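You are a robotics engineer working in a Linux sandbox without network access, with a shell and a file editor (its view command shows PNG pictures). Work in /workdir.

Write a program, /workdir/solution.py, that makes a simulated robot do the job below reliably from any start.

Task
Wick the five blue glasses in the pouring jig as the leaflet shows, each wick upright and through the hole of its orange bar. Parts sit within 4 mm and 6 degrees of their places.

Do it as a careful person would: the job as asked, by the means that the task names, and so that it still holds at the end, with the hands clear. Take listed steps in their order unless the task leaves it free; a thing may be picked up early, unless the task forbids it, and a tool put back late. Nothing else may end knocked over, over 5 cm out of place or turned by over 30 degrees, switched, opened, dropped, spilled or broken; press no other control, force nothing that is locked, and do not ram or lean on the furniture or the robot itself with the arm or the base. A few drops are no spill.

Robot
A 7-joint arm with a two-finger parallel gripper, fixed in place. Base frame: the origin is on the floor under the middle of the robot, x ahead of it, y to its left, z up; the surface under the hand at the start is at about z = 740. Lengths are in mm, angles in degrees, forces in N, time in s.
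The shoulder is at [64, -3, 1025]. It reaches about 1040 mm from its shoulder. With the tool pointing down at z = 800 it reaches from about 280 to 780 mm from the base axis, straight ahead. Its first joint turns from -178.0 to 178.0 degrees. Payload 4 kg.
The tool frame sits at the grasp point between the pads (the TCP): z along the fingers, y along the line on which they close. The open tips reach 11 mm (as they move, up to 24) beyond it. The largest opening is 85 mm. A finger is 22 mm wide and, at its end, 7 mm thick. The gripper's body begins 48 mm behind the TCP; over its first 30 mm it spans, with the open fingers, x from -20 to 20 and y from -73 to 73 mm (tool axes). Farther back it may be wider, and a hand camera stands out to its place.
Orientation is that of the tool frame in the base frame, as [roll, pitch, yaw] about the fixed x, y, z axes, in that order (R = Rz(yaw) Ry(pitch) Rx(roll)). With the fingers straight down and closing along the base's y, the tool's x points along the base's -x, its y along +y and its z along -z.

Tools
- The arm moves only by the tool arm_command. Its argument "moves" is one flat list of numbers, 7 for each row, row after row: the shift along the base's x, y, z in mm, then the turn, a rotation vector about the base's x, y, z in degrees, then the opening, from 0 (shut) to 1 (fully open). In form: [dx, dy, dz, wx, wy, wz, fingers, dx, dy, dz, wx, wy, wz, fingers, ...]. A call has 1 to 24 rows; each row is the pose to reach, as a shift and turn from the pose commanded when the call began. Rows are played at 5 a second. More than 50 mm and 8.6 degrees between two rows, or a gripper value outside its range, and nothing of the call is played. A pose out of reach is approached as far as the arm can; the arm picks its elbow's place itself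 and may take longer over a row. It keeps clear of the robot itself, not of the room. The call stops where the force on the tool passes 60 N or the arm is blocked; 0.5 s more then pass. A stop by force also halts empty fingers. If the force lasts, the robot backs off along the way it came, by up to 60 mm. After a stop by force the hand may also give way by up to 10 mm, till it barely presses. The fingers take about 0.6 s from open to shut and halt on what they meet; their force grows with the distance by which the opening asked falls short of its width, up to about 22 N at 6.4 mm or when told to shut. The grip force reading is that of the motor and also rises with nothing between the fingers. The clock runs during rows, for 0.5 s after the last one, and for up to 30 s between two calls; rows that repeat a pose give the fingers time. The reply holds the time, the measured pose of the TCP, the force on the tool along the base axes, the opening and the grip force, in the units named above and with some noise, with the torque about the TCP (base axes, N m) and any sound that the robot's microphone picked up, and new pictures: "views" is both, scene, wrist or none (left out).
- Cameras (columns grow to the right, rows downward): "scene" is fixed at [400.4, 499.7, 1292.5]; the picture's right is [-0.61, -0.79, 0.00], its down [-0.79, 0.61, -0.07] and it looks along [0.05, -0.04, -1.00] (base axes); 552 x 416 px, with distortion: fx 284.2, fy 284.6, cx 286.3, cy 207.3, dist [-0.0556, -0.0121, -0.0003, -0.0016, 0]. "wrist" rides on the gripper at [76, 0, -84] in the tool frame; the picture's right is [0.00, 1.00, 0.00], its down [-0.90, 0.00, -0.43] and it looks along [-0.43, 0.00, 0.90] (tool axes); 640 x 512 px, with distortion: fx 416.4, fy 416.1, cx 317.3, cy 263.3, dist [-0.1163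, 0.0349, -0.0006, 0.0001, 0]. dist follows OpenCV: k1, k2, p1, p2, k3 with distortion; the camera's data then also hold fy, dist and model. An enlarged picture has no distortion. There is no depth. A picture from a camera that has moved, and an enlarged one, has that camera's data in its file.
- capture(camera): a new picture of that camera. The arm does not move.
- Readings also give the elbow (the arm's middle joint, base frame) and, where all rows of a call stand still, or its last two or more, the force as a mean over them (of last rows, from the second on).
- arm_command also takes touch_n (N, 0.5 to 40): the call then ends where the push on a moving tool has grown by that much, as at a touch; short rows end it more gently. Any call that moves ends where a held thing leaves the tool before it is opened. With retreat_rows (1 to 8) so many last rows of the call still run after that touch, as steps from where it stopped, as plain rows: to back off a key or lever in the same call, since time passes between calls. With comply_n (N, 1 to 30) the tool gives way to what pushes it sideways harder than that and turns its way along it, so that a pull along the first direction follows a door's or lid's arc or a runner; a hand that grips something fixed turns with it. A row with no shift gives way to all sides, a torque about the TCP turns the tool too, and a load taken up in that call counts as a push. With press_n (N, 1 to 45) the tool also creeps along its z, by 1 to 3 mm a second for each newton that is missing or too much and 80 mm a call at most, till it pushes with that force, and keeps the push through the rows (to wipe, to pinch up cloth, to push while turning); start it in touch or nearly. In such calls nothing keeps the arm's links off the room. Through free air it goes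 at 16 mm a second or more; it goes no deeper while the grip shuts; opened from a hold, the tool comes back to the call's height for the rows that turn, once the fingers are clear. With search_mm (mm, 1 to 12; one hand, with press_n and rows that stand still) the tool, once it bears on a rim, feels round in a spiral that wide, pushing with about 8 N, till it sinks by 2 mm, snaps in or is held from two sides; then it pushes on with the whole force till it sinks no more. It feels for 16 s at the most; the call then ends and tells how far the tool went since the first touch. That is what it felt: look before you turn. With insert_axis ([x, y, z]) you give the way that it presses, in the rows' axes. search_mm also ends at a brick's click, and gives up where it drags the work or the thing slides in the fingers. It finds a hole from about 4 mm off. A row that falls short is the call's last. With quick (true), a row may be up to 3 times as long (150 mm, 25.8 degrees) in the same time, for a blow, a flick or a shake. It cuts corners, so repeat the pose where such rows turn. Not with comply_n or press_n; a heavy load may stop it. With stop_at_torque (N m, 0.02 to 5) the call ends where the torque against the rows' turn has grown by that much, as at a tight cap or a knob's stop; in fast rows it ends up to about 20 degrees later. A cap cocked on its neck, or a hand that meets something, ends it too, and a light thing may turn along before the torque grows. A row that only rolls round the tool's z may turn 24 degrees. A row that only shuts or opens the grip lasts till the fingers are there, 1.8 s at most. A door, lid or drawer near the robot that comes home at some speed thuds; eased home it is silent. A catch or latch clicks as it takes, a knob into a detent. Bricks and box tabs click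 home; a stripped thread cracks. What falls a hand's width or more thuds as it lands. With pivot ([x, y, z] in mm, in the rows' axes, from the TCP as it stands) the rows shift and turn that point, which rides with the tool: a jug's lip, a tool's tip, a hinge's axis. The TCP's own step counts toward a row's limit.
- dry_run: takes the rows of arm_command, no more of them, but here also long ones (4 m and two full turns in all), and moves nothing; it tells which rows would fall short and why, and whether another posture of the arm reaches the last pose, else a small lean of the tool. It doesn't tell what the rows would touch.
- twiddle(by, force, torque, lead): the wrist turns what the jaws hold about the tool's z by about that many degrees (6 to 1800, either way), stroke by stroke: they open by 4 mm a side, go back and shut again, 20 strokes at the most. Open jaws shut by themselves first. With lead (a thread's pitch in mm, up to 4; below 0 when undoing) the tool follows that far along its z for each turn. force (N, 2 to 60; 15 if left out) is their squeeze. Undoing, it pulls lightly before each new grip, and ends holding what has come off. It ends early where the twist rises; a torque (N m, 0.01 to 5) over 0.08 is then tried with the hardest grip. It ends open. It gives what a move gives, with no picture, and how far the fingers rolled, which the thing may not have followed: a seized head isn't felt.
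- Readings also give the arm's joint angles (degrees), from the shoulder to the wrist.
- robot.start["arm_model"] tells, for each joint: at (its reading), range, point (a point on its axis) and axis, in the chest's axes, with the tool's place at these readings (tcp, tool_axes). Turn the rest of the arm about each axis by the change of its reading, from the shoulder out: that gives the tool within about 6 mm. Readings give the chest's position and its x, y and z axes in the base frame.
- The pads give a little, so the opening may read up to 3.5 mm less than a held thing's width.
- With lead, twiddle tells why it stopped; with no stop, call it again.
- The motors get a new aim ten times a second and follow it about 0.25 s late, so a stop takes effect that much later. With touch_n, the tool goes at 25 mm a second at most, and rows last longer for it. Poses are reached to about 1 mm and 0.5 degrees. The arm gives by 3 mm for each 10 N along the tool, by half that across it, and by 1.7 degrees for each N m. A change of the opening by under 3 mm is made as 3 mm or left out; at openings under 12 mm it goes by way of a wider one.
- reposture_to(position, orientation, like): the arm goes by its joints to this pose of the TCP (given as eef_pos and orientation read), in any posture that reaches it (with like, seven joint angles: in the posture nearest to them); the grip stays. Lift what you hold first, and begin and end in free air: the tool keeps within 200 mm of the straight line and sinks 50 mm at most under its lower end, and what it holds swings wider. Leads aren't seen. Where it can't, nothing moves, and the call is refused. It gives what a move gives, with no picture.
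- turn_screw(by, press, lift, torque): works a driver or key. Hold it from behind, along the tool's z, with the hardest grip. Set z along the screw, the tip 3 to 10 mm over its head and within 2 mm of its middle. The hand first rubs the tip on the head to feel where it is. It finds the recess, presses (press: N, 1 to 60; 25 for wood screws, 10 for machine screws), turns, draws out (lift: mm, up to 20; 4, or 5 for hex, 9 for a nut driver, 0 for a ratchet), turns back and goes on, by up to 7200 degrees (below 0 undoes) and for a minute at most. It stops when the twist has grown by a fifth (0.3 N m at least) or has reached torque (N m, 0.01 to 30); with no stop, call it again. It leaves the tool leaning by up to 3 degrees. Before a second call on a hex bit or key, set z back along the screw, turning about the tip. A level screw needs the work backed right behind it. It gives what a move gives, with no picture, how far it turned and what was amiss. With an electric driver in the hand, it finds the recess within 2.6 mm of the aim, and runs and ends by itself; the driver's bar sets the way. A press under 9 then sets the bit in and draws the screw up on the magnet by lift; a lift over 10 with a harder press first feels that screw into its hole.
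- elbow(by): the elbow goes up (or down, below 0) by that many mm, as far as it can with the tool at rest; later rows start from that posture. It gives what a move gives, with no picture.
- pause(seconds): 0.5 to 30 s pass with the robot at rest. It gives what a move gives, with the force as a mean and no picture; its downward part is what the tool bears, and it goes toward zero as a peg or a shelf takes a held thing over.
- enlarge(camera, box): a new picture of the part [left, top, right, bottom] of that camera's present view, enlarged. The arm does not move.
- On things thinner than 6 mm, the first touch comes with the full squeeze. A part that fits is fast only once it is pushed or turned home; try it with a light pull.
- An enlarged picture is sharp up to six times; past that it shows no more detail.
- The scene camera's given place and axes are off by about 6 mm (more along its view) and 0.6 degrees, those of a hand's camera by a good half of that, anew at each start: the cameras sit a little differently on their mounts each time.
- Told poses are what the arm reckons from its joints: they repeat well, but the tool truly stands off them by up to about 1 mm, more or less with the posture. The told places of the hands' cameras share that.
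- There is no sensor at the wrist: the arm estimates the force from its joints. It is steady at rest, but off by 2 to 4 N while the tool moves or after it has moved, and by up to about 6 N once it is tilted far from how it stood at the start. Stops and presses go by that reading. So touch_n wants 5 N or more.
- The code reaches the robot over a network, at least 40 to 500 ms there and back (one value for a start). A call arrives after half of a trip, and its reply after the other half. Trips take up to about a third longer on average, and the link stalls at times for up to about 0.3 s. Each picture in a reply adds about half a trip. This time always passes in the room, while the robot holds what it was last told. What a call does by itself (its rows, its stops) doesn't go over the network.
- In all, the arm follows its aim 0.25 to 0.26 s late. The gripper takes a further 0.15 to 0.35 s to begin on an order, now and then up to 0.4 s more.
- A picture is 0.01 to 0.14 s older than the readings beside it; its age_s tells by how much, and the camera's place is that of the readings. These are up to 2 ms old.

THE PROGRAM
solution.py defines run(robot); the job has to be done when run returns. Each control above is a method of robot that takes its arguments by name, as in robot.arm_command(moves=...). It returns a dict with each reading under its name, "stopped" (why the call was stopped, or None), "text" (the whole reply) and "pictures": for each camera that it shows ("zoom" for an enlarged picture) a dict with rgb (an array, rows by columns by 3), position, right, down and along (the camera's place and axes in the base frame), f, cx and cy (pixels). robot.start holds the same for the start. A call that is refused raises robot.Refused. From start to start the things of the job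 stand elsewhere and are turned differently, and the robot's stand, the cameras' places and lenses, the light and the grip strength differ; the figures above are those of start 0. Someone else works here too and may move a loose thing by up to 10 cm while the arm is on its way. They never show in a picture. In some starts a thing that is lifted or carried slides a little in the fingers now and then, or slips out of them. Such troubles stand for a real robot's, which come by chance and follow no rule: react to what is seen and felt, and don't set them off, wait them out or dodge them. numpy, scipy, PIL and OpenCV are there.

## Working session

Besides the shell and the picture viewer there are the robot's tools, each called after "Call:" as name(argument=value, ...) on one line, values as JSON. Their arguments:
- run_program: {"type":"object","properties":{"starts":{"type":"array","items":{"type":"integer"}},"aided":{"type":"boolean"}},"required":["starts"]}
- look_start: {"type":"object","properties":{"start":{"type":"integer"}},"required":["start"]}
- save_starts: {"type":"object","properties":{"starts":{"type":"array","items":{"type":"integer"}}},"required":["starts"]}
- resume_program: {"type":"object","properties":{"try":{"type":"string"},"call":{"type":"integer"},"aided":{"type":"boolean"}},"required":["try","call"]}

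Start 0 reads:
t: 0.0
eef_pos: [320.1, 330.6, 982.3]
orientation: [179.9, 0.0, -179.9]
wrist_force: [0.0, 0.0, 0.0]
ft_torque: [0.0, 0.0, 0.0]
width: 85.1
gripper_force: 0.0
joint angles: [50.5, 18.7, -1.4, 96.0, 0.4, 65.2, 128.0]
elbow: [150.0, 101.2, 1423.2]
chest position: [0.1, 0.0, 1024.8]
chest axes: [[1.0, 0.0004, 0.0], [-0.0004, 1.0, 0.0], [0.0, 0.0, 1.0]]
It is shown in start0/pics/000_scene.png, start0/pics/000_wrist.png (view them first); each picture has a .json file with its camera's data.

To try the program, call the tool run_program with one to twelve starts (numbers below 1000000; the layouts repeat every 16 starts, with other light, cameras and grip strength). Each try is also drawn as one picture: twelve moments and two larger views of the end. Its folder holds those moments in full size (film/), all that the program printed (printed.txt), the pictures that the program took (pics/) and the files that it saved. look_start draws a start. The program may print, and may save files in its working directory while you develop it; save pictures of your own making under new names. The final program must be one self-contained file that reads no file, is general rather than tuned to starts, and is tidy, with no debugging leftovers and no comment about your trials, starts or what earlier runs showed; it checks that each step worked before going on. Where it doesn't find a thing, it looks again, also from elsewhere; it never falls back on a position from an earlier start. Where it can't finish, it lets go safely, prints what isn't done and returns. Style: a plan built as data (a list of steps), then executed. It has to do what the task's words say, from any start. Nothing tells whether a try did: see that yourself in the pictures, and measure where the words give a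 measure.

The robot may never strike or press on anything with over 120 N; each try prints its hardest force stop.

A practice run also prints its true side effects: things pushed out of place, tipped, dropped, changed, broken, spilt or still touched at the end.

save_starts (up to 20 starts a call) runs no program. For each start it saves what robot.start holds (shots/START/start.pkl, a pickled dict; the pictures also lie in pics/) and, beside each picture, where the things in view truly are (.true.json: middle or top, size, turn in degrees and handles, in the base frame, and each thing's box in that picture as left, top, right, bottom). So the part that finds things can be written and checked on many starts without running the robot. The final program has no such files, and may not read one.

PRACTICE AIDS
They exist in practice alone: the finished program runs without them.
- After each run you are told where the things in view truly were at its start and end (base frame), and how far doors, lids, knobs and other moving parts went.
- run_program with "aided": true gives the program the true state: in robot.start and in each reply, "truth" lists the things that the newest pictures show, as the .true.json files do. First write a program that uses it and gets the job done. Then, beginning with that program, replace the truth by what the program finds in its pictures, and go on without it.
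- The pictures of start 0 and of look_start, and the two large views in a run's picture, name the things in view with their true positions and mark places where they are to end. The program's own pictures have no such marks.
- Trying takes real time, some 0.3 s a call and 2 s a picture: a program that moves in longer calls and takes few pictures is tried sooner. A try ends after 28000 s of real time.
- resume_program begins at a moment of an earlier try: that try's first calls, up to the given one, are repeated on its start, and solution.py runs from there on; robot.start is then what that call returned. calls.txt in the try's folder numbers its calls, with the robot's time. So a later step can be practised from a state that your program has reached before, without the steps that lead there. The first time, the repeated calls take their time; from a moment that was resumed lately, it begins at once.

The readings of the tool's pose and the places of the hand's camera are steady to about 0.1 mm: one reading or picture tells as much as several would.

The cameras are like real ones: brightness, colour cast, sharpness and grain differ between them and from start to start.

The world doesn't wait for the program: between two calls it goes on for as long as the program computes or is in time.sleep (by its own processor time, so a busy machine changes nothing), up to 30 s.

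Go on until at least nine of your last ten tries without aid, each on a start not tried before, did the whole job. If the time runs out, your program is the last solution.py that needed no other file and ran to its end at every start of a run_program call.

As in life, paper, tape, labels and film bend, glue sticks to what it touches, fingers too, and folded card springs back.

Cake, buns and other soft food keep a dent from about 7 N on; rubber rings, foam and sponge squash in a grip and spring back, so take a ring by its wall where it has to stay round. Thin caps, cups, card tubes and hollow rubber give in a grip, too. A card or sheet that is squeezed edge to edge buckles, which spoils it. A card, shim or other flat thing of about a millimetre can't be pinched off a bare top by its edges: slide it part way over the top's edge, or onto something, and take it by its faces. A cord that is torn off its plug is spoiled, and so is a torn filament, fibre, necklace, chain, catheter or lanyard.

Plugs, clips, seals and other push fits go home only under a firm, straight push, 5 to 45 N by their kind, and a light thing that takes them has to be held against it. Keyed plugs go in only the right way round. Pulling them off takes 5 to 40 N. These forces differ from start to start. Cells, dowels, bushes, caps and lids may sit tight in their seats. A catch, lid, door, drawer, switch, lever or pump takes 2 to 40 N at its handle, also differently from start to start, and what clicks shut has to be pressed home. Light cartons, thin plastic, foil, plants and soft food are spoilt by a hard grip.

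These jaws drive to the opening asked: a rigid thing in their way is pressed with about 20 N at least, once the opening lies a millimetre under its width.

```bash
cd /workdir; ls -laR . | head -50; cat start0/pics/*.json; nproc; free -g; python3 -c "import cv2, numpy, scipy; print(cv2.__version__, numpy.__version__, scipy.__version__)"
```

```text
.:
total 16
drwxr-xr-x  4 agent agent 4096 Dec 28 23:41 .
drwxr-xr-x 22 root  root  4096 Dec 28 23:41 ..
drwxr-xr-x  2 agent agent 4096 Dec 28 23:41 pics
drwxr-xr-x  3 agent agent 4096 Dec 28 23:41 start0

./pics:
total 8
drwxr-xr-x 2 agent agent 4096 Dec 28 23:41 .
drwxr-xr-x 4 agent agent 4096 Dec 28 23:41 ..

./start0:
total 12
drwxr-xr-x 3 agent agent 4096 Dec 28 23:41 .
drwxr-xr-x 4 agent agent 4096 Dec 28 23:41 ..
drwxr-xr-x 2 agent agent 4096 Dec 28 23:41 pics

./start0/pics:
total 848
drwxr-xr-x 2 agent agent   4096 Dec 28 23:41 .
drwxr-xr-x 3 agent agent   4096 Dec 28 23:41 ..
-rw-r--r-- 1 agent agent    278 Jan  1  1970 000_scene.json
-rw-r--r-- 1 agent agent 365713 Jan  1  1970 000_scene.png
-rw-r--r-- 1 agent agent    272 Jan  1  1970 000_wrist.json
-rw-r--r-- 1 agent agent 481223 Jan  1  1970 000_wrist.png
{"position": [400.4, 499.7, 1292.5], "right": [-0.6129, -0.7901, 0.0], "down": [-0.7883, 0.6115, -0.0683], "along": [0.0539, -0.0418, -0.9977], "f": 284.2, "cx": 286.3, "cy": 207.3, "fy": 284.6, "dist": [-0.0556, -0.0121, -0.0003, -0.0016, 0], "model": "radial", "age_s": 0.084}{"position": [244.6, 329.9, 1064.3], "right": [-0.0022, 1.0, 0.0013], "down": [0.9026, 0.0015, 0.4305], "along": [0.4305, 0.0022, -0.9026], "f": 416.4, "cx": 317.3, "cy": 263.3, "fy": 416.1, "dist": [-0.1163, 0.0349, -0.0006, 0.0001, 0], "model": "radial", "age_s": 0.017}2
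               total        used        free      shared  buff/cache   available
Mem:               3           0           3           0           0           3
Swap:              0           0           0
4.12.0 2.3.5 1.16.1
```

View /workdir/start0/pics/000_scene.png

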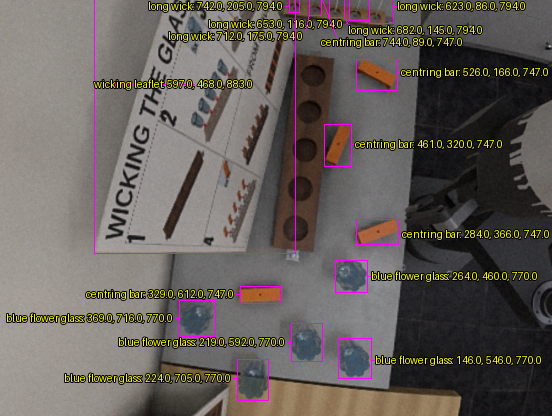

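View /workdir/start0/pics/000_wrist.png

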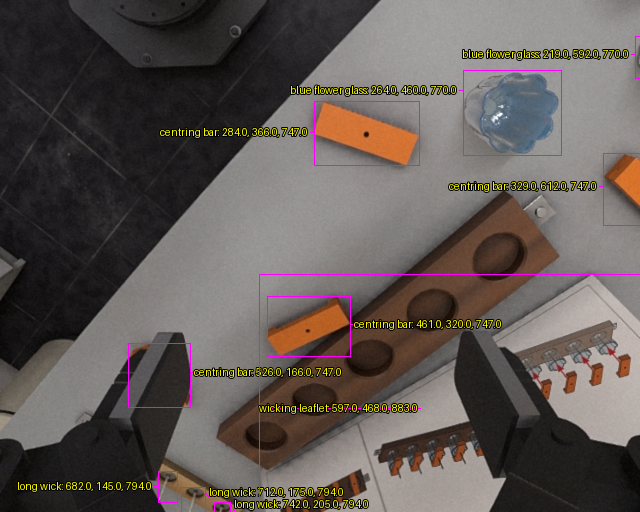

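Call:
save_starts(starts=[0,1,2,3,4,5,6,7,8,9,10,11,12,13,14,15])

```text
shots/0: start.pkl, pics/000_scene.true.json, pics/000_wrist.true.json
shots/1: start.pkl, pics/000_scene.true.json, pics/000_wrist.true.json
shots/2: start.pkl, pics/000_scene.true.json, pics/000_wrist.true.json
shots/3: start.pkl, pics/000_scene.true.json, pics/000_wrist.true.json
shots/4: start.pkl, pics/000_scene.true.json, pics/000_wrist.true.json
shots/5: start.pkl, pics/000_scene.true.json, pics/000_wrist.true.json
shots/6: start.pkl, pics/000_scene.true.json, pics/000_wrist.true.json
shots/7: start.pkl, pics/000_scene.true.json, pics/000_wrist.true.json
shots/8: start.pkl, pics/000_scene.true.json, pics/000_wrist.true.json
shots/9: start.pkl, pics/000_scene.true.json, pics/000_wrist.true.json
shots/10: start.pkl, pics/000_scene.true.json, pics/000_wrist.true.json
shots/11: start.pkl, pics/000_scene.true.json, pics/000_wrist.true.json
shots/12: start.pkl, pics/000_scene.true.json, pics/000_wrist.true.json
shots/13: start.pkl, pics/000_scene.true.json, pics/000_wrist.true.json
shots/14: start.pkl, pics/000_scene.true.json, pics/000_wrist.true.json
shots/15: start.pkl, pics/000_scene.true.json, pics/000_wrist.true.json
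```

Call:
look_start(start=1)

```text
t: 0.0
eef_pos: [255.7, 381.9, 1032.1]
orientation: [-180.0, 0.0, -180.0]
wrist_force: [0.0, 0.0, 0.0]
ft_torque: [0.0, 0.0, 0.0]
width: 85.1
gripper_force: 0.2
joint angles: [61.0, 17.6, -2.2, 88.0, 0.7, 74.4, 116.7]
elbow: [126.0, 107.9, 1426.1]
chest position: [0.0, -0.1, 1024.8]
chest axes: [[1.0, 0.0, 0.0], [0.0, 1.0, 0.0], [0.0, 0.0, 1.0]]
pictures: runs/002_start1/pics/000_scene.png, runs/002_start1/pics/000_wrist.png
```

```bash
cd /workdir; ls -R shots/0; cat shots/0/pics/000_scene.true.json; echo; cat shots/0/pics/000_wrist.true.json; python3 -c "
import pickle
s=pickle.load(open('shots/0/start.pkl','rb'))
for k,v in s.items():
    if k=='pictures':
        for c,p in v.items(): print(c,{a:(b.shape if a=='rgb' else b) for a,b in p.items()})
    else: print(k,v)
"
```

```text
shots/0:
pics
start.pkl

shots/0/pics:
000_scene.json
000_scene.png
000_scene.true.json
000_wrist.json
000_wrist.png
000_wrist.true.json
{"time_s": 0.0, "things": [{"name": "blue flower glass", "centre": [264.0, 460.0, 770.0], "size": [52.0, 49.0, 60.0], "yaw": -159.0, "tilt": 0, "foot_top_z": [740.0, 800.0], "box": [335, 260, 367, 292]}, {"name": "long wick", "centre": [623.0, 86.0, 794.0], "size": [20.0, 20.0, 100.0], "yaw": -45.0, "tilt": 0, "foot_top_z": [744.0, 844.0], "box": [369, -21, 393, 23]}, {"name": "centring bar", "centre": [329.0, 612.0, 747.0], "size": [24.0, 76.0, 15.0], "yaw": 145.0, "tilt": 0, "foot_top_z": [740.0, 755.0], "box": [240, 286, 281, 303]}, {"name": "blue flower glass", "centre": [146.0, 546.0, 770.0], "size": [52.0, 49.0, 60.0], "yaw": -148.0, "tilt": 0, "foot_top_z": [740.0, 800.0], "box": [338, 338, 371, 378]}, {"name": "long wick", "centre": [653.0, 116.0, 794.0], "size": [20.0, 20.0, 100.0], "yaw": -45.0, "tilt": 0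, "foot_top_z": [744.0, 844.0], "box": [349, -23, 369, 20]}, {"name": "centring bar", "centre": [284.0, 366.0, 747.0], "size": [24.0, 76.0, 15.0], "yaw": 162.0, "tilt": 0, "foot_top_z": [740.0, 755.0], "box": [356, 219, 398, 244]}, {"name": "blue flower glass", "centre": [224.0, 705.0, 770.0], "size": [52.0, 49.0, 60.0], "yaw": -52.0, "tilt": 0, "foot_top_z": [740.0, 800.0], "box": [237, 359, 268, 400]}, {"name": "long wick", "centre": [682.0, 145.0, 794.0], "size": [20.0, 20.0, 100.0], "yaw": -45.0, "tilt": 0, "foot_top_z": [744.0, 844.0], "box": [329, -26, 344, 17]}, {"name": "centring bar", "centre": [526.0, 166.0, 747.0], "size": [24.0, 76.0, 15.0], "yaw": 113.0, "tilt": 0, "foot_top_z": [740.0, 755.0], "box": [356, 59, 397, 90]}, {"name": "blue flower glass", "centre": [219.0, 592.0, 770.0], "size": [52.0, 49.0, 60.0], "yaw": 70.0, "tilt": 0, "foot_top_z": [740.0, 800.0], "box": [291, 323, 322, 361]}, {"name": "long wick", "centre": [712.0, 175.0, 794.0], "size": [20.0, 20.0, 100.0], "yaw": -45.0, "tilt": 0, "foot_top_z": [744.0, 844.0], "box": [309, -30, 321, 15]}, {"name": "centring bar", "centre": [461.0, 320.0, 747.0], "size": [24.0, 76.0, 15.0], "yaw": 29.0, "tilt": 0, "foot_top_z": [740.0, 755.0], "box": [324, 124, 351, 166]}, {"name": "blue flower glass", "centre": [369.0, 716.0, 770.0], "size": [52.0, 49.0, 60.0], "yaw": 21.0, "tilt": 0, "foot_top_z": [740.0, 800.0], "box": [179, 300, 215, 336]}, {"name": "long wick", "centre": [742.0, 205.0, 794.0], "size": [20.0, 20.0, 100.0], "yaw": -45.0, "tilt": 0, "foot_top_z": [744.0, 844.0], "box": [289, -32, 299, 12]}, {"name": "centring bar", "centre": [744.0, 89.0, 747.0], "size": [24.0, 76.0, 15.0], "yaw": 85.0, "tilt": 0, "foot_top_z": [740.0, 755.0], "box": [321, -39, 352, -3]}, {"name": "wicking leaflet", "centre":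 [597.0, 468.0, 883.0], "size": [420.0, 145.0, 287.0], "yaw": -51.0, "tilt": 0, "foot_top_z": [740.0, 1027.0], "box": [94, -85, 295, 253]}]}
{"time_s": 0.0, "things": [{"name": "blue flower glass", "centre": [264.0, 460.0, 770.0], "size": [52.0, 49.0, 60.0], "yaw": -159.0, "tilt": 0, "foot_top_z": [740.0, 800.0], "box": [463, 70, 561, 155]}, {"name": "long wick", "centre": [623.0, 86.0, 794.0], "size": [20.0, 20.0, 100.0], "yaw": -45.0, "tilt": 0, "foot_top_z": [744.0, 844.0]}, {"name": "centring bar", "centre": [329.0, 612.0, 747.0], "size": [24.0, 76.0, 15.0], "yaw": 145.0, "tilt": 0, "foot_top_z": [740.0, 755.0], "box": [603, 153, 654, 225]}, {"name": "blue flower glass", "centre": [146.0, 546.0, 770.0], "size": [52.0, 49.0, 60.0], "yaw": -148.0, "tilt": 0, "foot_top_z": [740.0, 800.0]}, {"name": "long wick", "centre": [653.0, 116.0, 794.0], "size": [20.0, 20.0, 100.0], "yaw": -45.0, "tilt": 0, "foot_top_z": [744.0, 844.0]}, {"name": "centring bar", "centre": [284.0, 366.0, 747.0], "size": [24.0, 76.0, 15.0], "yaw": 162.0, "tilt": 0, "foot_top_z": [740.0, 755.0], "box": [314, 101, 419, 165]}, {"name": "blue flower glass", "centre": [224.0, 705.0, 770.0], "size": [52.0, 49.0, 60.0], "yaw": -52.0, "tilt": 0, "foot_top_z": [740.0, 800.0]}, {"name": "long wick", "centre": [682.0, 145.0, 794.0], "size": [20.0, 20.0, 100.0], "yaw": -45.0, "tilt": 0, "foot_top_z": [744.0, 844.0], "box": [158, 471, 177, 502]}, {"name": "centring bar", "centre": [526.0, 166.0, 747.0], "size": [24.0, 76.0, 15.0], "yaw": 113.0, "tilt": 0, "foot_top_z": [740.0, 755.0], "box": [128, 343, 190, 407]}, {"name": "blue flower glass", "centre": [219.0, 592.0, 770.0], "size": [52.0, 49.0, 60.0], "yaw": 70.0, "tilt": 0, "foot_top_z": [740.0, 800.0], "box": [635, 36, 650, 78]}, {"name": "long wick", "centre":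 [712.0, 175.0, 794.0], "size": [20.0, 20.0, 100.0], "yaw": -45.0, "tilt": 0, "foot_top_z": [744.0, 844.0], "box": [181, 487, 205, 536]}, {"name": "centring bar", "centre": [461.0, 320.0, 747.0], "size": [24.0, 76.0, 15.0], "yaw": 29.0, "tilt": 0, "foot_top_z": [740.0, 755.0], "box": [267, 296, 350, 356]}, {"name": "blue flower glass", "centre": [369.0, 716.0, 770.0], "size": [52.0, 49.0, 60.0], "yaw": 21.0, "tilt": 0, "foot_top_z": [740.0, 800.0]}, {"name": "long wick", "centre": [742.0, 205.0, 794.0], "size": [20.0, 20.0, 100.0], "yaw": -45.0, "tilt": 0, "foot_top_z": [744.0, 844.0], "box": [214, 502, 230, 537]}, {"name": "centring bar", "centre": [744.0, 89.0, 747.0], "size": [24.0, 76.0, 15.0], "yaw": 85.0, "tilt": 0, "foot_top_z": [740.0, 755.0]}, {"name": "wicking leaflet", "centre": [597.0, 468.0, 883.0], "size": [420.0, 145.0, 287.0], "yaw": -51.0, "tilt": 0, "foot_top_z": [740.0, 1027.0], "box": [259, 274, 654, 537]}]}stopped None
text t: 0.0
eef_pos: [320.1, 330.6, 982.3]
orientation: [179.9, 0.0, -179.9]
wrist_force: [0.0, 0.0, 0.0]
ft_torque: [0.0, 0.0, 0.0]
width: 85.1
gripper_force: 0.0
joint angles: [50.5, 18.7, -1.4, 96.0, 0.4, 65.2, 128.0]
elbow: [150.0, 101.2, 1423.2]
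chest position: [0.1, 0.0, 1024.8]
chest axes: [[1.0, 0.0004, 0.0], [-0.0004, 1.0, 0.0], [0.0, 0.0, 1.0]]
t 0.0
eef_pos [320.1, 330.6, 982.3]
orientation [179.9, 0.0, -179.9]
wrist_force [0.0, 0.0, 0.0]
ft_torque [0.0, 0.0, 0.0]
width 85.1
gripper_force 0.0
joint angles [50.5, 18.7, -1.4, 96.0, 0.4, 65.2, 128.0]
elbow [150.0, 101.2, 1423.2]
chest position [0.1, 0.0, 1024.8]
chest axes [[1.0, 0.0004, 0.0], [-0.0004, 1.0, 0.0], [0.0, 0.0, 1.0]]
scene {'position': array([ 400.4,  499.7, 1292.5]), 'right': array([-0.6129, -0.7901,  0.    ]), 'down': array([-0.7883,  0.6115, -0.0683]), 'along': array([ 0.0539, -0.0418, -0.9977]), 'f': 284.2, 'cx': 286.3, 'cy': 207.3, 'fy': 284.6, 'dist': array([-0.0556, -0.0121, -0.0003, -0.0016,  0.    ]), 'model': 'radial', 'age_s': 0.084, 'rgb': (416, 552, 3)}
wrist {'position': array([ 244.6,  329.9, 1064.3]), 'right': array([-0.0022,  1.    ,  0.0013]), 'down': array([0.9026, 0.0015, 0.4305]), 'along': array([ 0.4305,  0.0022, -0.9026]), 'f': 416.4, 'cx': 317.3, 'cy': 263.3, 'fy': 416.1, 'dist': array([-1.163e-01,  3.490e-02, -6.000e-04,  1.000e-04,  0.000e+00]), 'model': 'radial', 'age_s': 0.017, 'rgb': (512, 640, 3)}
arm_model {'at': [50.52, 18.74, -1.39, 95.99, 0.44, 65.23, 128.02], 'range': [[-175.0, 175.0], [-126.0, 126.0], [-175.0, 175.0], [2.0, 145.0], [-175.0, 175.0], [-117.0, 117.0], [-175.0, 175.0]], 'point': [[60.0, 0.0, -128.4], [64.1, -3.4, 0.0], [112.0, 44.7, 199.2], [150.0, 100.8, 398.5], [261.5, 254.0, 311.4], [320.5, 330.0, 267.1], [320.3, 330.3, 99.6]], 'axis': [[0.0, 0.0, 1.0], [-0.7718, 0.6358, 0.0], [-0.2043, -0.248, -0.947], [-0.7862, 0.6179, 0.0078], [-0.5587, -0.7161, 0.4183], [-0.7882, 0.6154, 0.0009], [0.0002, -0.0011, 1.0]], 'slides': [False, False, False, False, False, False, False], 'tcp': [320.3, 330.4, -42.4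], 'tool_axes': [[-1.0, -0.0006, 0.0002], [-0.0006, 1.0, 0.0011], [-0.0002, 0.0011, -1.0]]}
```

```bash
cd /workdir; python3 -c "
import pickle,numpy as np,cv2
ims=[pickle.load(open(f'shots/{i}/start.pkl','rb'))['pictures']['scene']['rgb'] for i in range(16)]
print([i.shape for i in ims])
ims=[cv2.resize(i,(552,416)) for i in ims]
for k in range(2):
    rows=[np.hstack(ims[8*k+3*r:min(8*k+3*r+3,8*k+8)]+([np.zeros_like(ims[0])] if r==2 else [])) for r in range(3)]
    cv2.imwrite(f'pics/scenes{k}.png',np.vstack(rows)[:,:,::-1])
"
```

```text
[(416, 552, 3), (416, 552, 3), (416, 552, 3), (416, 552, 3), (416, 552, 3), (416, 552, 3), (416, 552, 3), (416, 552, 3), (416, 552, 3), (416, 552, 3), (416, 552, 3), (416, 552, 3), (416, 552, 3), (416, 552, 3), (416, 552, 3), (416, 552, 3)]
```

View /workdir/pics/scenes0.png

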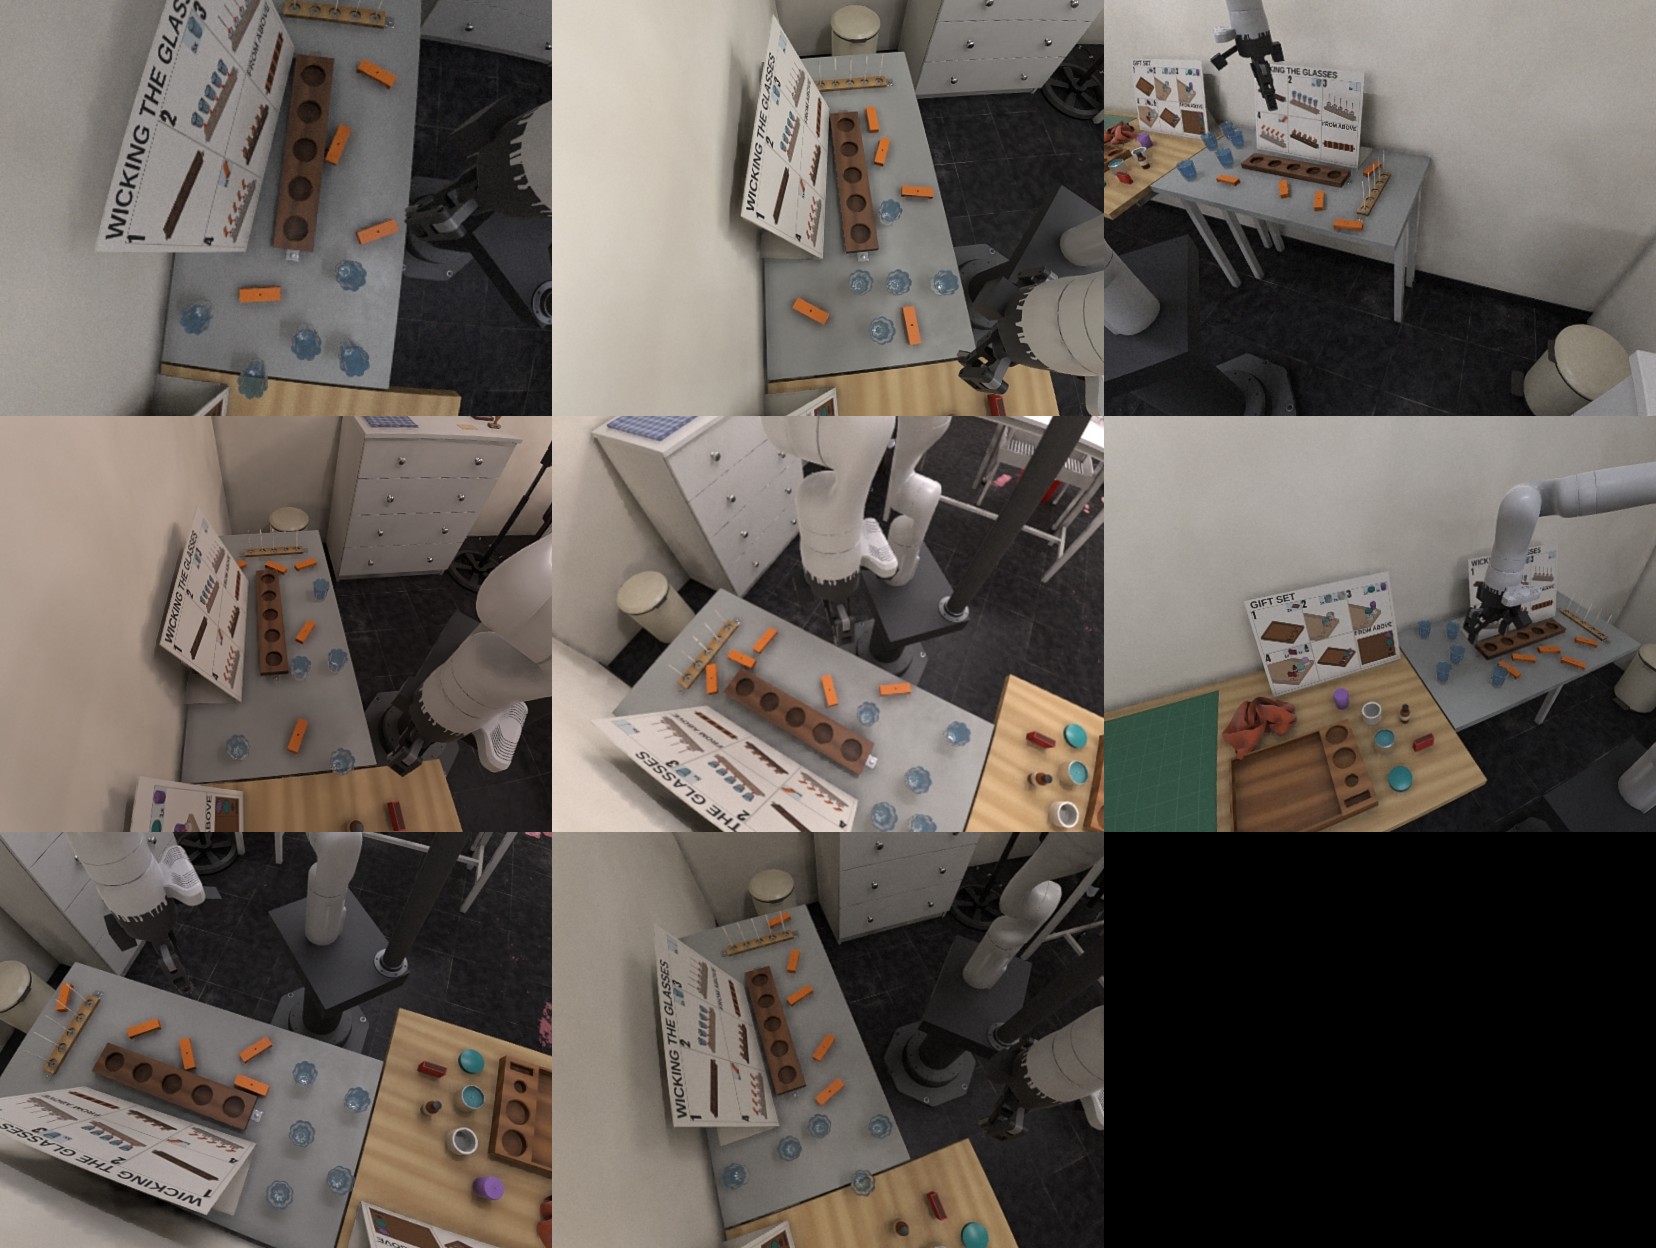

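View /workdir/pics/scenes1.png

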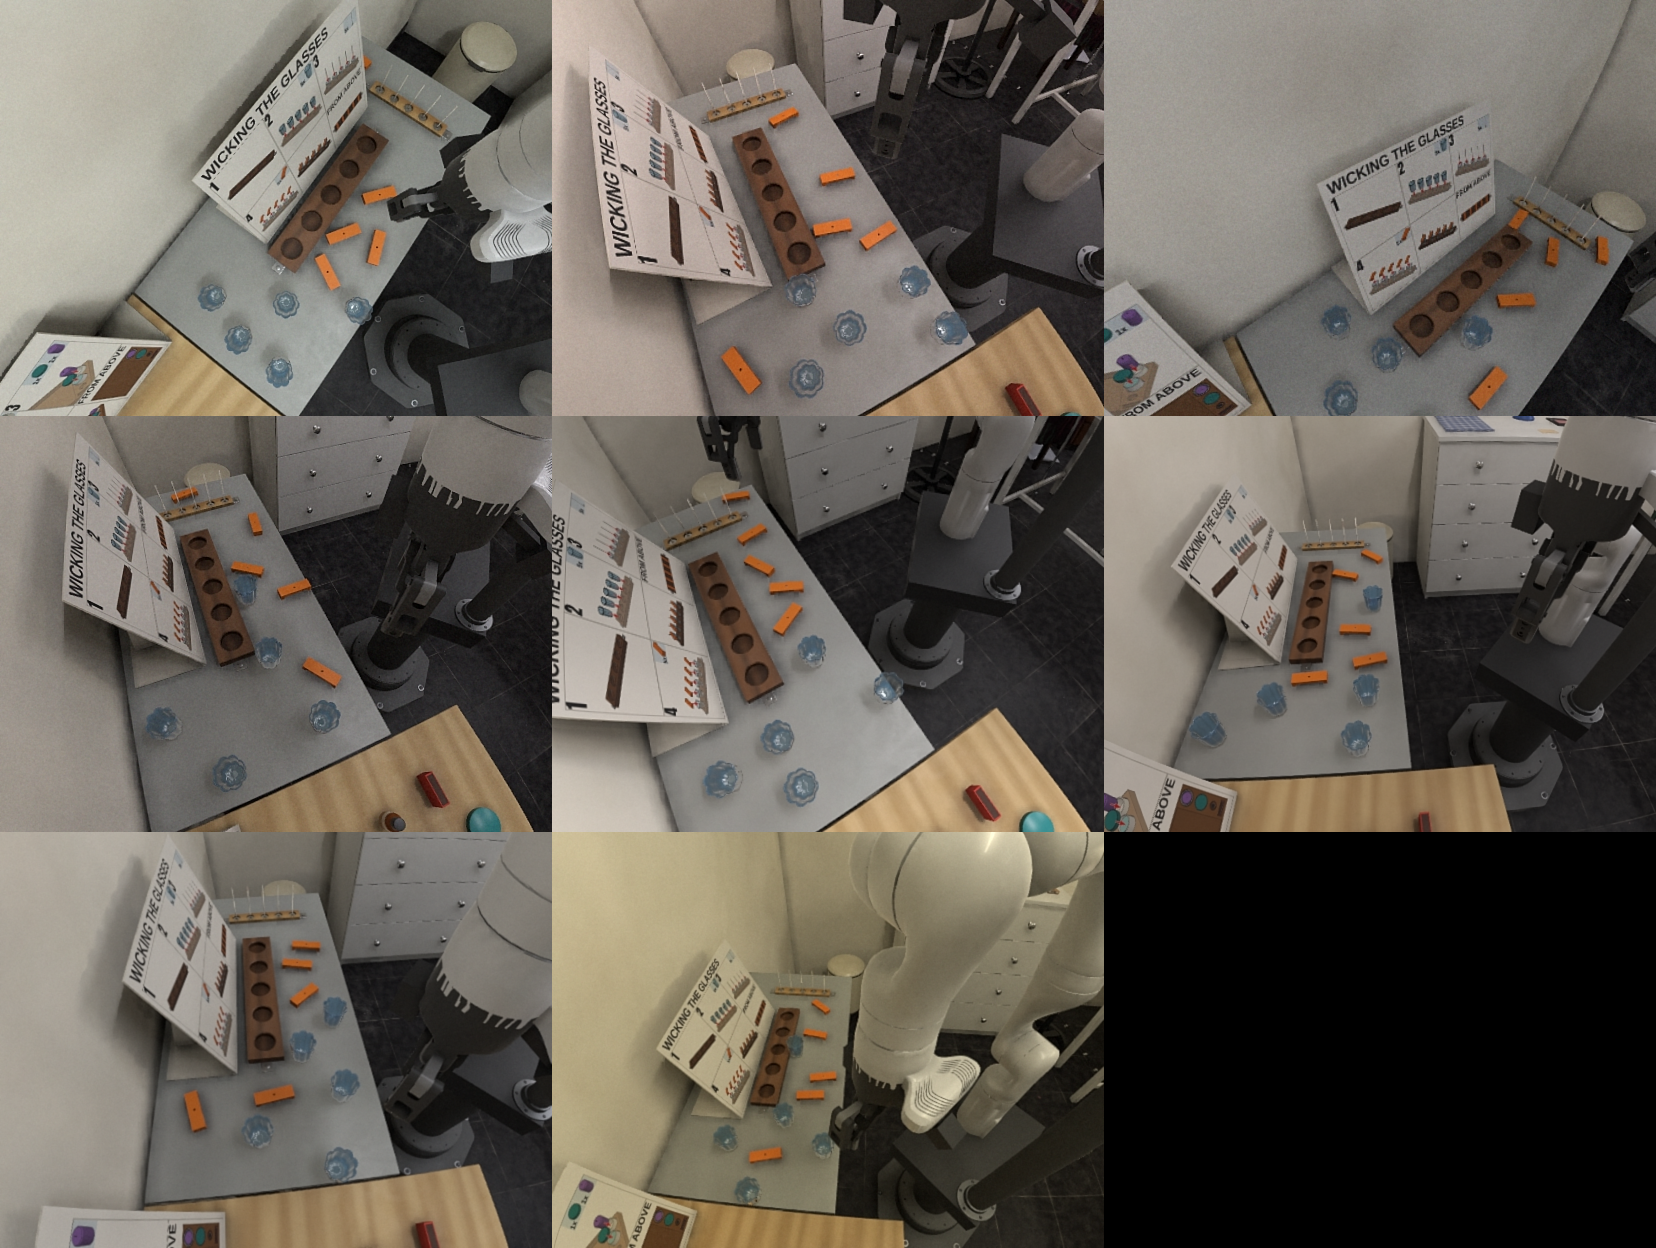

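```bash
cd /workdir; cat > lay.py <<'E'
import json,pickle,numpy as np,cv2
W=420
tiles=[]
for i in range(16):
    th={}
    for c in('scene','wrist'):
        for t in json.load(open(f'shots/{i}/pics/000_{c}.true.json'))['things']:
            th[(t['name'],tuple(t['centre']))]=t
    s=pickle.load(open(f'shots/{i}/start.pkl','rb'))
    L=[t for t in th.values() if 'wicking' in t['name']]
    wk=[t for t in th.values() if 'long wick' in t['name']]
    print(i,s['eef_pos'],s['orientation'],s['joint angles'],s['chest position'],s['arm_model']['point'][1],'leaf',[(l['centre'],l['yaw']) for l in L],'wick',wk[0]['centre'],wk[-1]['centre'],wk[0]['yaw'], sorted(set(t['name'] for t in th.values())) if i==5 else '')
    im=np.full((W,W,3),255,np.uint8)
    def P(x,y): return (int(W/2+ (-(y-300))*0.33),int(W-40-x*0.33))
    cv2.circle(im,P(0,0),8,(0,0,0),-1)
    cv2.circle(im,P(60,0),int(780*.33),(200,200,200),1)
    for t in th.values():
        x,y,z=t['centre'];a=np.radians(t['yaw']);sx,sy=t['size'][:2]
        pts=[P(x+np.cos(a)*u*sx/2-np.sin(a)*v*sy/2,y+np.sin(a)*u*sx/2+np.cos(a)*v*sy/2) for u,v in((1,1),(1,-1),(-1,-1),(-1,1))]
        col={'blue flower glass':(255,0,0),'centring bar':(0,128,255),'long wick':(0,160,0)}.get(t['name'],(120,120,120))
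        cv2.polylines(im,[np.array(pts)],True,col,1)
    cv2.circle(im,P(*s['eef_pos'][:2]),4,(0,0,255),-1)
    cv2.putText(im,str(i),(5,20),0,.7,(0,0,0),2)
    tiles.append(im)
cv2.imwrite('pics/lay.png',np.vstack([np.hstack(tiles[4*r:4*r+4]) for r in range(4)]))
E
python3 lay.py
```

```text
0 [320.1, 330.6, 982.3] [179.9, 0.0, -179.9] [50.5, 18.7, -1.4, 96.0, 0.4, 65.2, 128.0] [0.1, 0.0, 1024.8] [64.1, -3.4, 0.0] leaf [([597.0, 468.0, 883.0], -51.0)] wick [623.0, 86.0, 794.0] [742.0, 205.0, 794.0] -45.0 
1 [255.7, 381.9, 1032.1] [-180.0, 0.0, -180.0] [61.0, 17.6, -2.2, 88.0, 0.7, 74.4, 116.7] [0.0, -0.1, 1024.8] [64.7, -2.6, 0.0] leaf [] wick [729.0, -91.0, 794.0] [848.0, 28.0, 794.0] -45.0 
2 [461.4, 251.4, 1035.2] [180.0, 0.0, 179.9] [18.2, 25.0, -21.6, 78.4, 9.1, 78.3, 140.2] [-0.1, -0.2, 1024.9] [61.7, -5.1, 0.0] leaf [([594.0, 493.0, 883.0], -47.0)] wick [623.0, 86.0, 794.0] [742.0, 204.0, 794.0] -45.0 
3 [149.2, 435.4, 985.9] [179.9, 0.0, -179.9] [78.5, 21.5, 0.4, 91.2, -0.2, 67.3, 102.0] [-0.1, -0.1, 1024.9] [65.3, -1.1, 0.0] leaf [] wick [729.0, -20.0, 794.0] [848.0, 99.0, 794.0] -45.0 
4 [333.0, 255.7, 1027.9] [-180.0, 0.0, -180.0] [37.0, 10.8, -7.2, 98.1, 1.4, 71.2, 135.5] [0.2, 0.1, 1025.0] [63.2, -4.3, 0.0] leaf [([566.0, 453.0, 883.0], -45.0)] wick [588.0, 50.0, 794.0] [706.0, 169.0, 794.0] -45.0 
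5 [466.3, 206.1, 988.8] [-180.0, 0.1, 180.0] [3.5, 26.9, -35.4, 87.7, 16.2, 70.4, 138.7] [0.1, 0.1, 1024.8] [60.3, -5.4, 0.0] leaf [] wick [501.0, -430.0, 794.0] [501.0, -430.0, 794.0] -90.0 ['blue flower glass', 'candle tin', 'centring bar', 'long wick', 'matchbox', 'sealed scent vial', 'tin lid', 'votive cup']
6 [433.8, 152.9, 1022.3] [-179.9, -0.2, -179.5] [-5.6, 18.5, -37.3, 92.9, 11.6, 72.7, 146.7] [0.1, 0.0, 1024.7] [59.5, -5.4, 0.0] leaf [([646.0, 346.0, 883.0], -42.0)] wick [694.0, -56.0, 794.0] [812.0, 63.0, 794.0] -45.0 
7 [31.4, 452.7, 1001.1] [-180.0, 0.1, -180.0] [93.4, 21.9, 0.0, 87.5, 0.1, 70.6, 86.5] [0.0, -0.0, 1025.0] [65.4, 0.3, 0.0] leaf [] wick [658.0, 121.0, 794.0] [777.0, 240.0, 794.0] -45.0 
8 [457.7, 293.5, 1026.4] [179.9, 0.0, -180.0] [28.3, 27.1, -13.0, 75.5, 6.0, 78.0, 138.8] [0.1, 0.2, 1025.0] [62.5, -4.7, 0.0] leaf [([674.0, 443.0, 883.0], -45.0)] wick [694.0, 86.0, 794.0] [812.0, 205.0, 794.0] -45.0 
9 [411.5, 274.6, 1083.9] [180.0, 0.0, 180.0] [31.6, 18.9, -9.2, 76.9, 3.0, 84.5, 139.5] [0.1, -0.0, 1024.9] [62.8, -4.6, 0.0] leaf [([755.0, 329.0, 883.0], -42.0)] wick [764.0, -56.0, 794.0] [883.0, 63.0, 794.0] -45.0 
10 [391.3, 166.5, 1013.1] [-180.0, 0.0, -180.0] [-5.5, 14.5, -40.0, 99.8, 10.0, 69.2, 142.9] [0.0, -0.2, 1024.8] [59.5, -5.4, 0.0] leaf [([637.0, 453.0, 883.0], -45.0)] wick [658.0, 50.0, 794.0] [777.0, 169.0, 794.0] -45.0 
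11 [169.5, 427.8, 1031.9] [179.9, 0.0, -179.9] [72.9, 19.2, -3.5, 85.8, 1.2, 75.0, 103.5] [-0.1, 0.1, 1024.8] [65.1, -1.6, 0.0] leaf [] wick [658.0, 50.0, 794.0] [777.0, 169.0, 794.0] -45.0 
12 [486.2, 243.8, 1014.6] [180.0, 0.0, 179.9] [13.9, 28.7, -25.8, 77.4, 12.4, 76.7, 140.0] [0.0, -0.2, 1024.8] [61.3, -5.2, 0.0] leaf [([632.0, 504.0, 883.0], -50.0)] wick [658.0, 121.0, 794.0] [777.0, 240.0, 794.0] -45.0 
13 [78.7, 368.2, 1078.1] [180.0, 0.0, -179.9] [86.2, 8.0, -0.8, 91.9, 0.1, 80.1, 93.1] [0.0, -0.0, 1024.8] [65.4, -0.4, 0.0] leaf [] wick [729.0, 50.0, 794.0] [848.0, 169.0, 794.0] -45.0 
14 [186.9, 451.9, 1009.2] [-180.0, 0.0, -180.0] [70.4, 23.8, -5.5, 83.2, 2.3, 73.0, 103.9] [0.1, -0.2, 1024.8] [65.1, -1.8, 0.0] leaf [] wick [694.0, 15.0, 794.0] [812.0, 134.0, 794.0] -45.0 Traceback (most recent call last):
  File "/workdir/lay.py", line 12, in <module>
    print(i,s['eef_pos'],s['orientation'],s['joint angles'],s['chest position'],s['arm_model']['point'][1],'leaf',[(l['centre'],l['yaw']) for l in L],'wick',wk[0]['centre'],wk[-1]['centre'],wk[0]['yaw'], sorted(set(t['name'] for t in th.values())) if i==5 else '')
                                                                                                                                                             ~~^^^
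IndexError: list index out of range
```

View /workdir/pics/lay.png

```text
The path /workdir/pics/lay.png does not exist. Please provide a valid path.
```

```bash
cd /workdir; sed -i "s/'wick',wk\[0\]\['centre'\],wk\[-1\]\['centre'\],wk\[0\]\['yaw'\]/'wick',[(w['centre'],w['yaw']) for w in wk[:1]]/" lay.py; python3 lay.py | tail -2
```

```text
14 [186.9, 451.9, 1009.2] [-180.0, 0.0, -180.0] [70.4, 23.8, -5.5, 83.2, 2.3, 73.0, 103.9] [0.1, -0.2, 1024.8] [65.1, -1.8, 0.0] leaf [] wick [([694.0, 15.0, 794.0], -45.0)] 
15 [143.3, 347.7, 1087.2] [-180.0, -0.1, -179.9] [76.0, 6.4, -0.3, 92.1, 0.0, 81.5, 103.8] [0.1, -0.0, 1024.8] [65.2, -1.3, 0.0] leaf [] wick [] 
```

View /workdir/pics/lay.png

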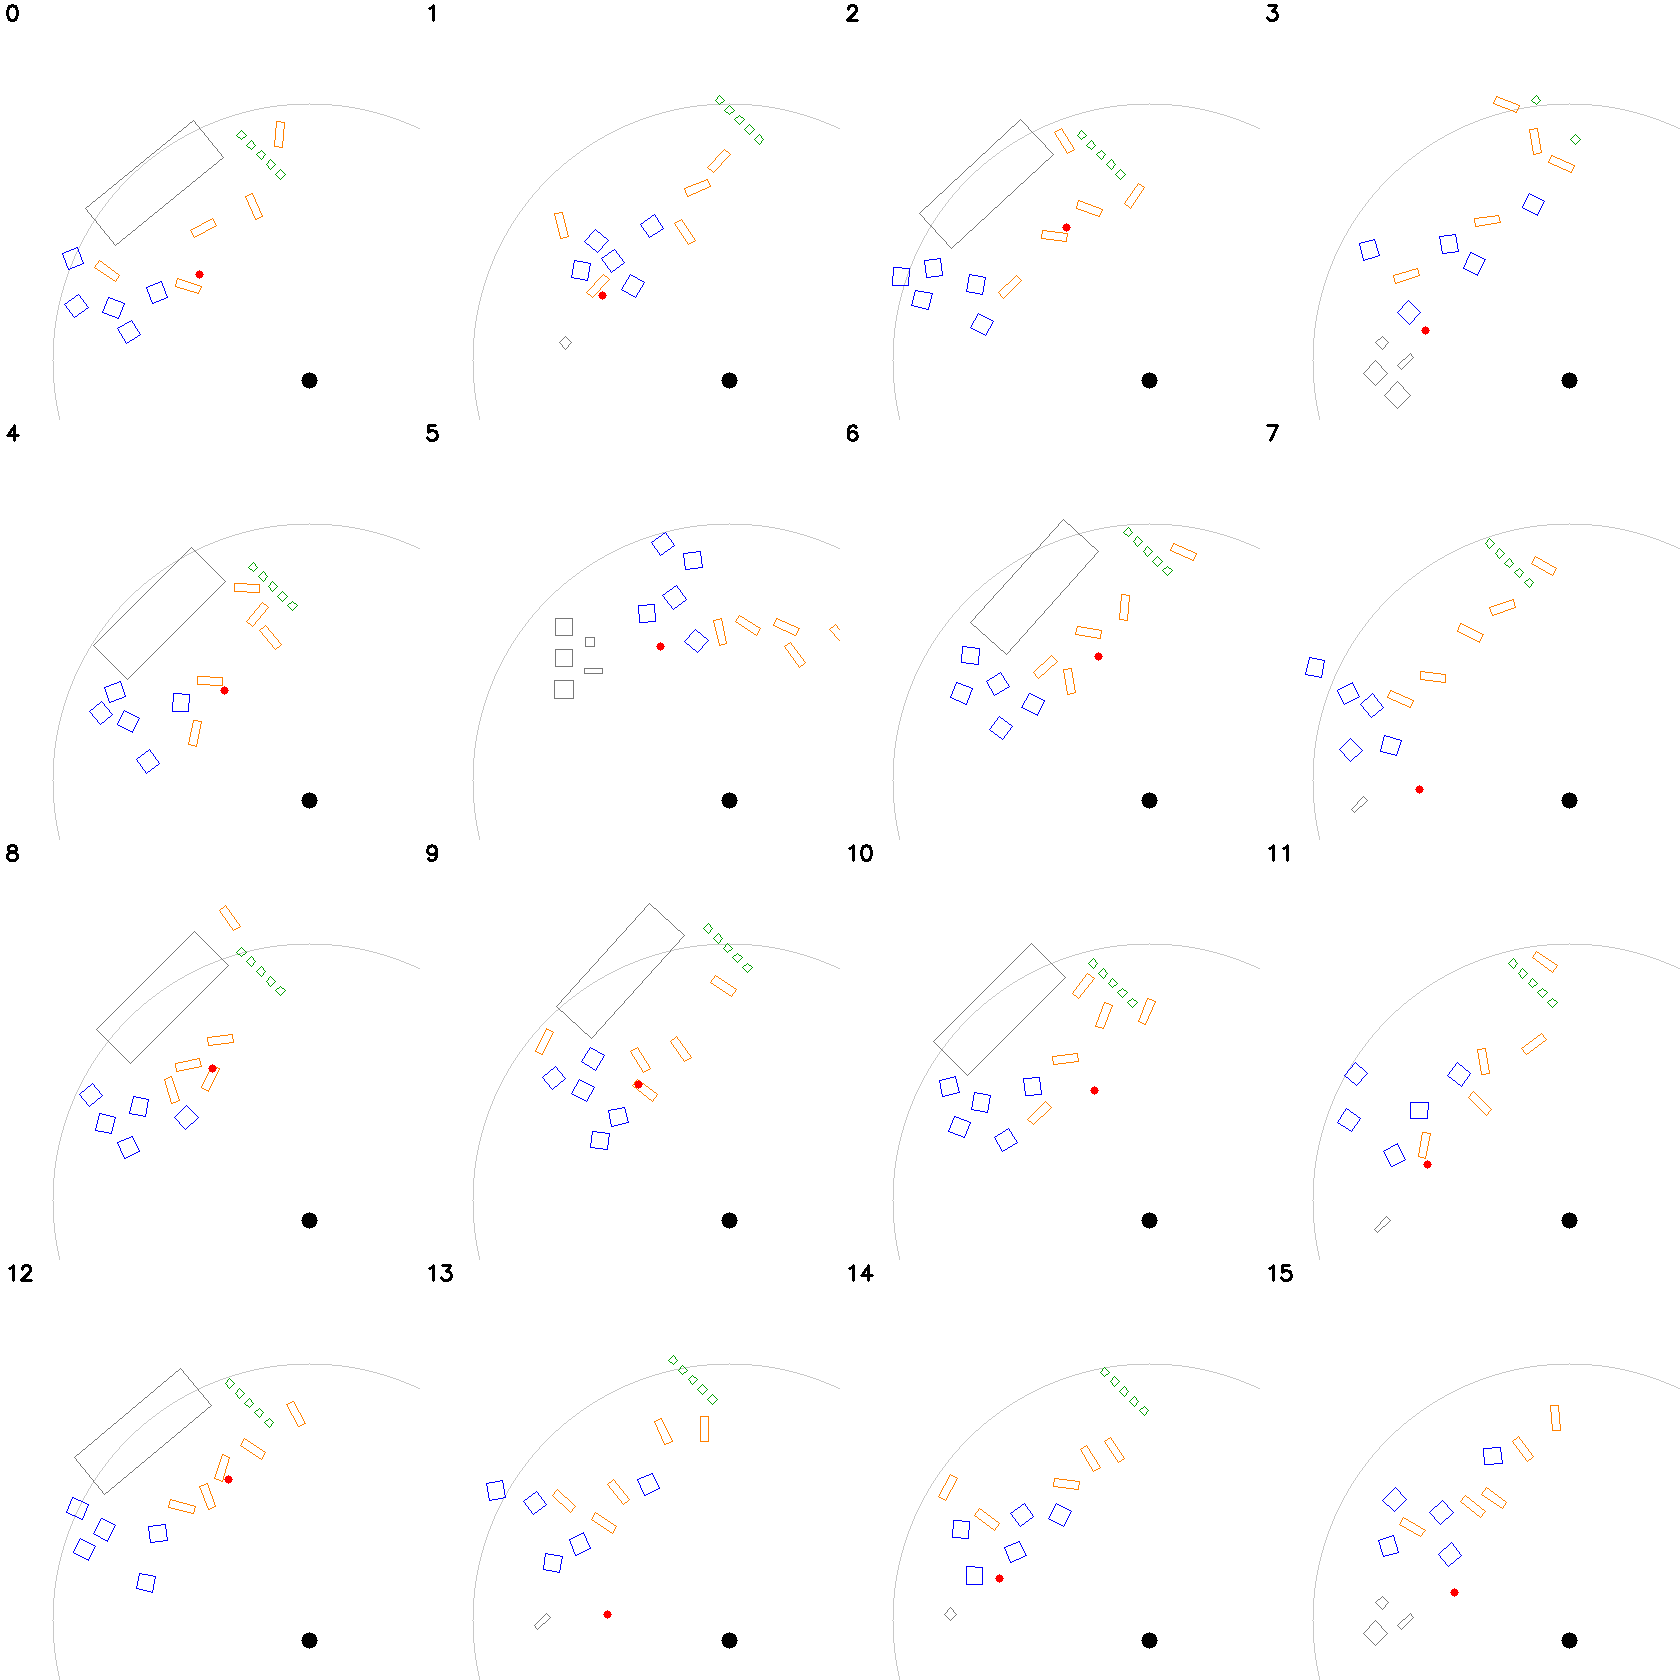

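```bash
cd /workdir; cat > base.py <<'E'
import numpy as np, cv2, pickle
from scipy.spatial.transform import Rotation as Rot
def rpy(o): return Rot.from_euler('xyz',o,degrees=True).as_matrix()
def Rz(a): return Rot.from_euler('z',a,degrees=True).as_matrix()
def Ry(a): return Rot.from_euler('y',a,degrees=True).as_matrix()
def Rx(a): return Rot.from_euler('x',a,degrees=True).as_matrix()
DOWN=np.diag([-1.,1,-1])
def tool(head,lean=0): return Rz(head)@Ry(-lean)@DOWN
class Arm:
    def __init__(s,robot):
        s.r=robot; s.last=robot.start
        s.p=np.array(robot.start['eef_pos'],float); s.R=rpy(robot.start['orientation']); s.g=min(1,robot.start['width']/85)
    def rows(s,p,R,g,step=45,ang=8):
        w=Rot.from_matrix(R@s.R.T).as_rotvec(degrees=True); d=p-s.p
        n=int(max(1,np.ceil(np.linalg.norm(d)/step),np.ceil(np.linalg.norm(w)/ang)))
        return [list(d*k/n)+list(w*k/n)+[g] for k in range(1,n+1)]
    def go(s,p=None,R=None,g=None,step=45,ang=8,hold=0,**kw):
        p=s.p if p is None else np.array(p,float); R=s.R if R is None else R; g=s.g if g is None else g
        while True:
            rows=s.rows(p,R,g,step,ang); rows+=[rows[-1]]*hold
            part=rows[:24]
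            k=kw if len(rows)<=24 else {a:b for a,b in kw.items() if a!='views'}
            r=s.r.arm_command(moves=[float(x) for row in part for x in row],**k)
            s.last=r; s.g=g
            if r['stopped']:
                s.p=np.array(r['eef_pos'],float); s.R=rpy(r['orientation']); print('STOP',r['text']); return r
            s.p=s.p+np.array(part[-1][:3]); s.R=Rot.from_rotvec(part[-1][3:6],degrees=True).as_matrix()@s.R
            if len(rows)<=24: return r
def save(name,obj): pickle.dump(obj,open(name+'.pkl','wb'))
E
cat > exp1.py <<'E'
def run(robot):
    a=Arm(robot)
    n=np.array([np.cos(np.radians(39)),np.sin(np.radians(39)),0])
    c=np.array([597,468,883.])
    r=a.go(c-n*330+[0,0,150],tool(39,35),views='wrist')
    print(r['text'])
    for box in ([100,100,540,452],[100,100,320,276],[320,100,540,276],[100,276,320,452],[320,276,540,452]):
        r=robot.enlarge(camera='wrist',box=box); print(r['text'], r['pictures']['zoom']['rgb'].shape,{k:v for k,v in r['pictures']['zoom'].items() if k!='rgb'})
    r=a.go([470,360,900],tool(45,0),views='both'); print(r['text'])
    r=a.go([620,90,930],tool(45,0),views='both'); print(r['text'])
    r=robot.enlarge(camera='wrist',box=[160,128,480,384])
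    r=a.go([264,460,900],tool(45,0),views='both'); print(r['text'])
    r=robot.enlarge(camera='wrist',box=[160,128,480,384])
    print(robot.dry_run(moves=[620,-400,-60,0,0,-45,1]))
E
cat base.py exp1.py > solution.py
```

```text
(no output)
```

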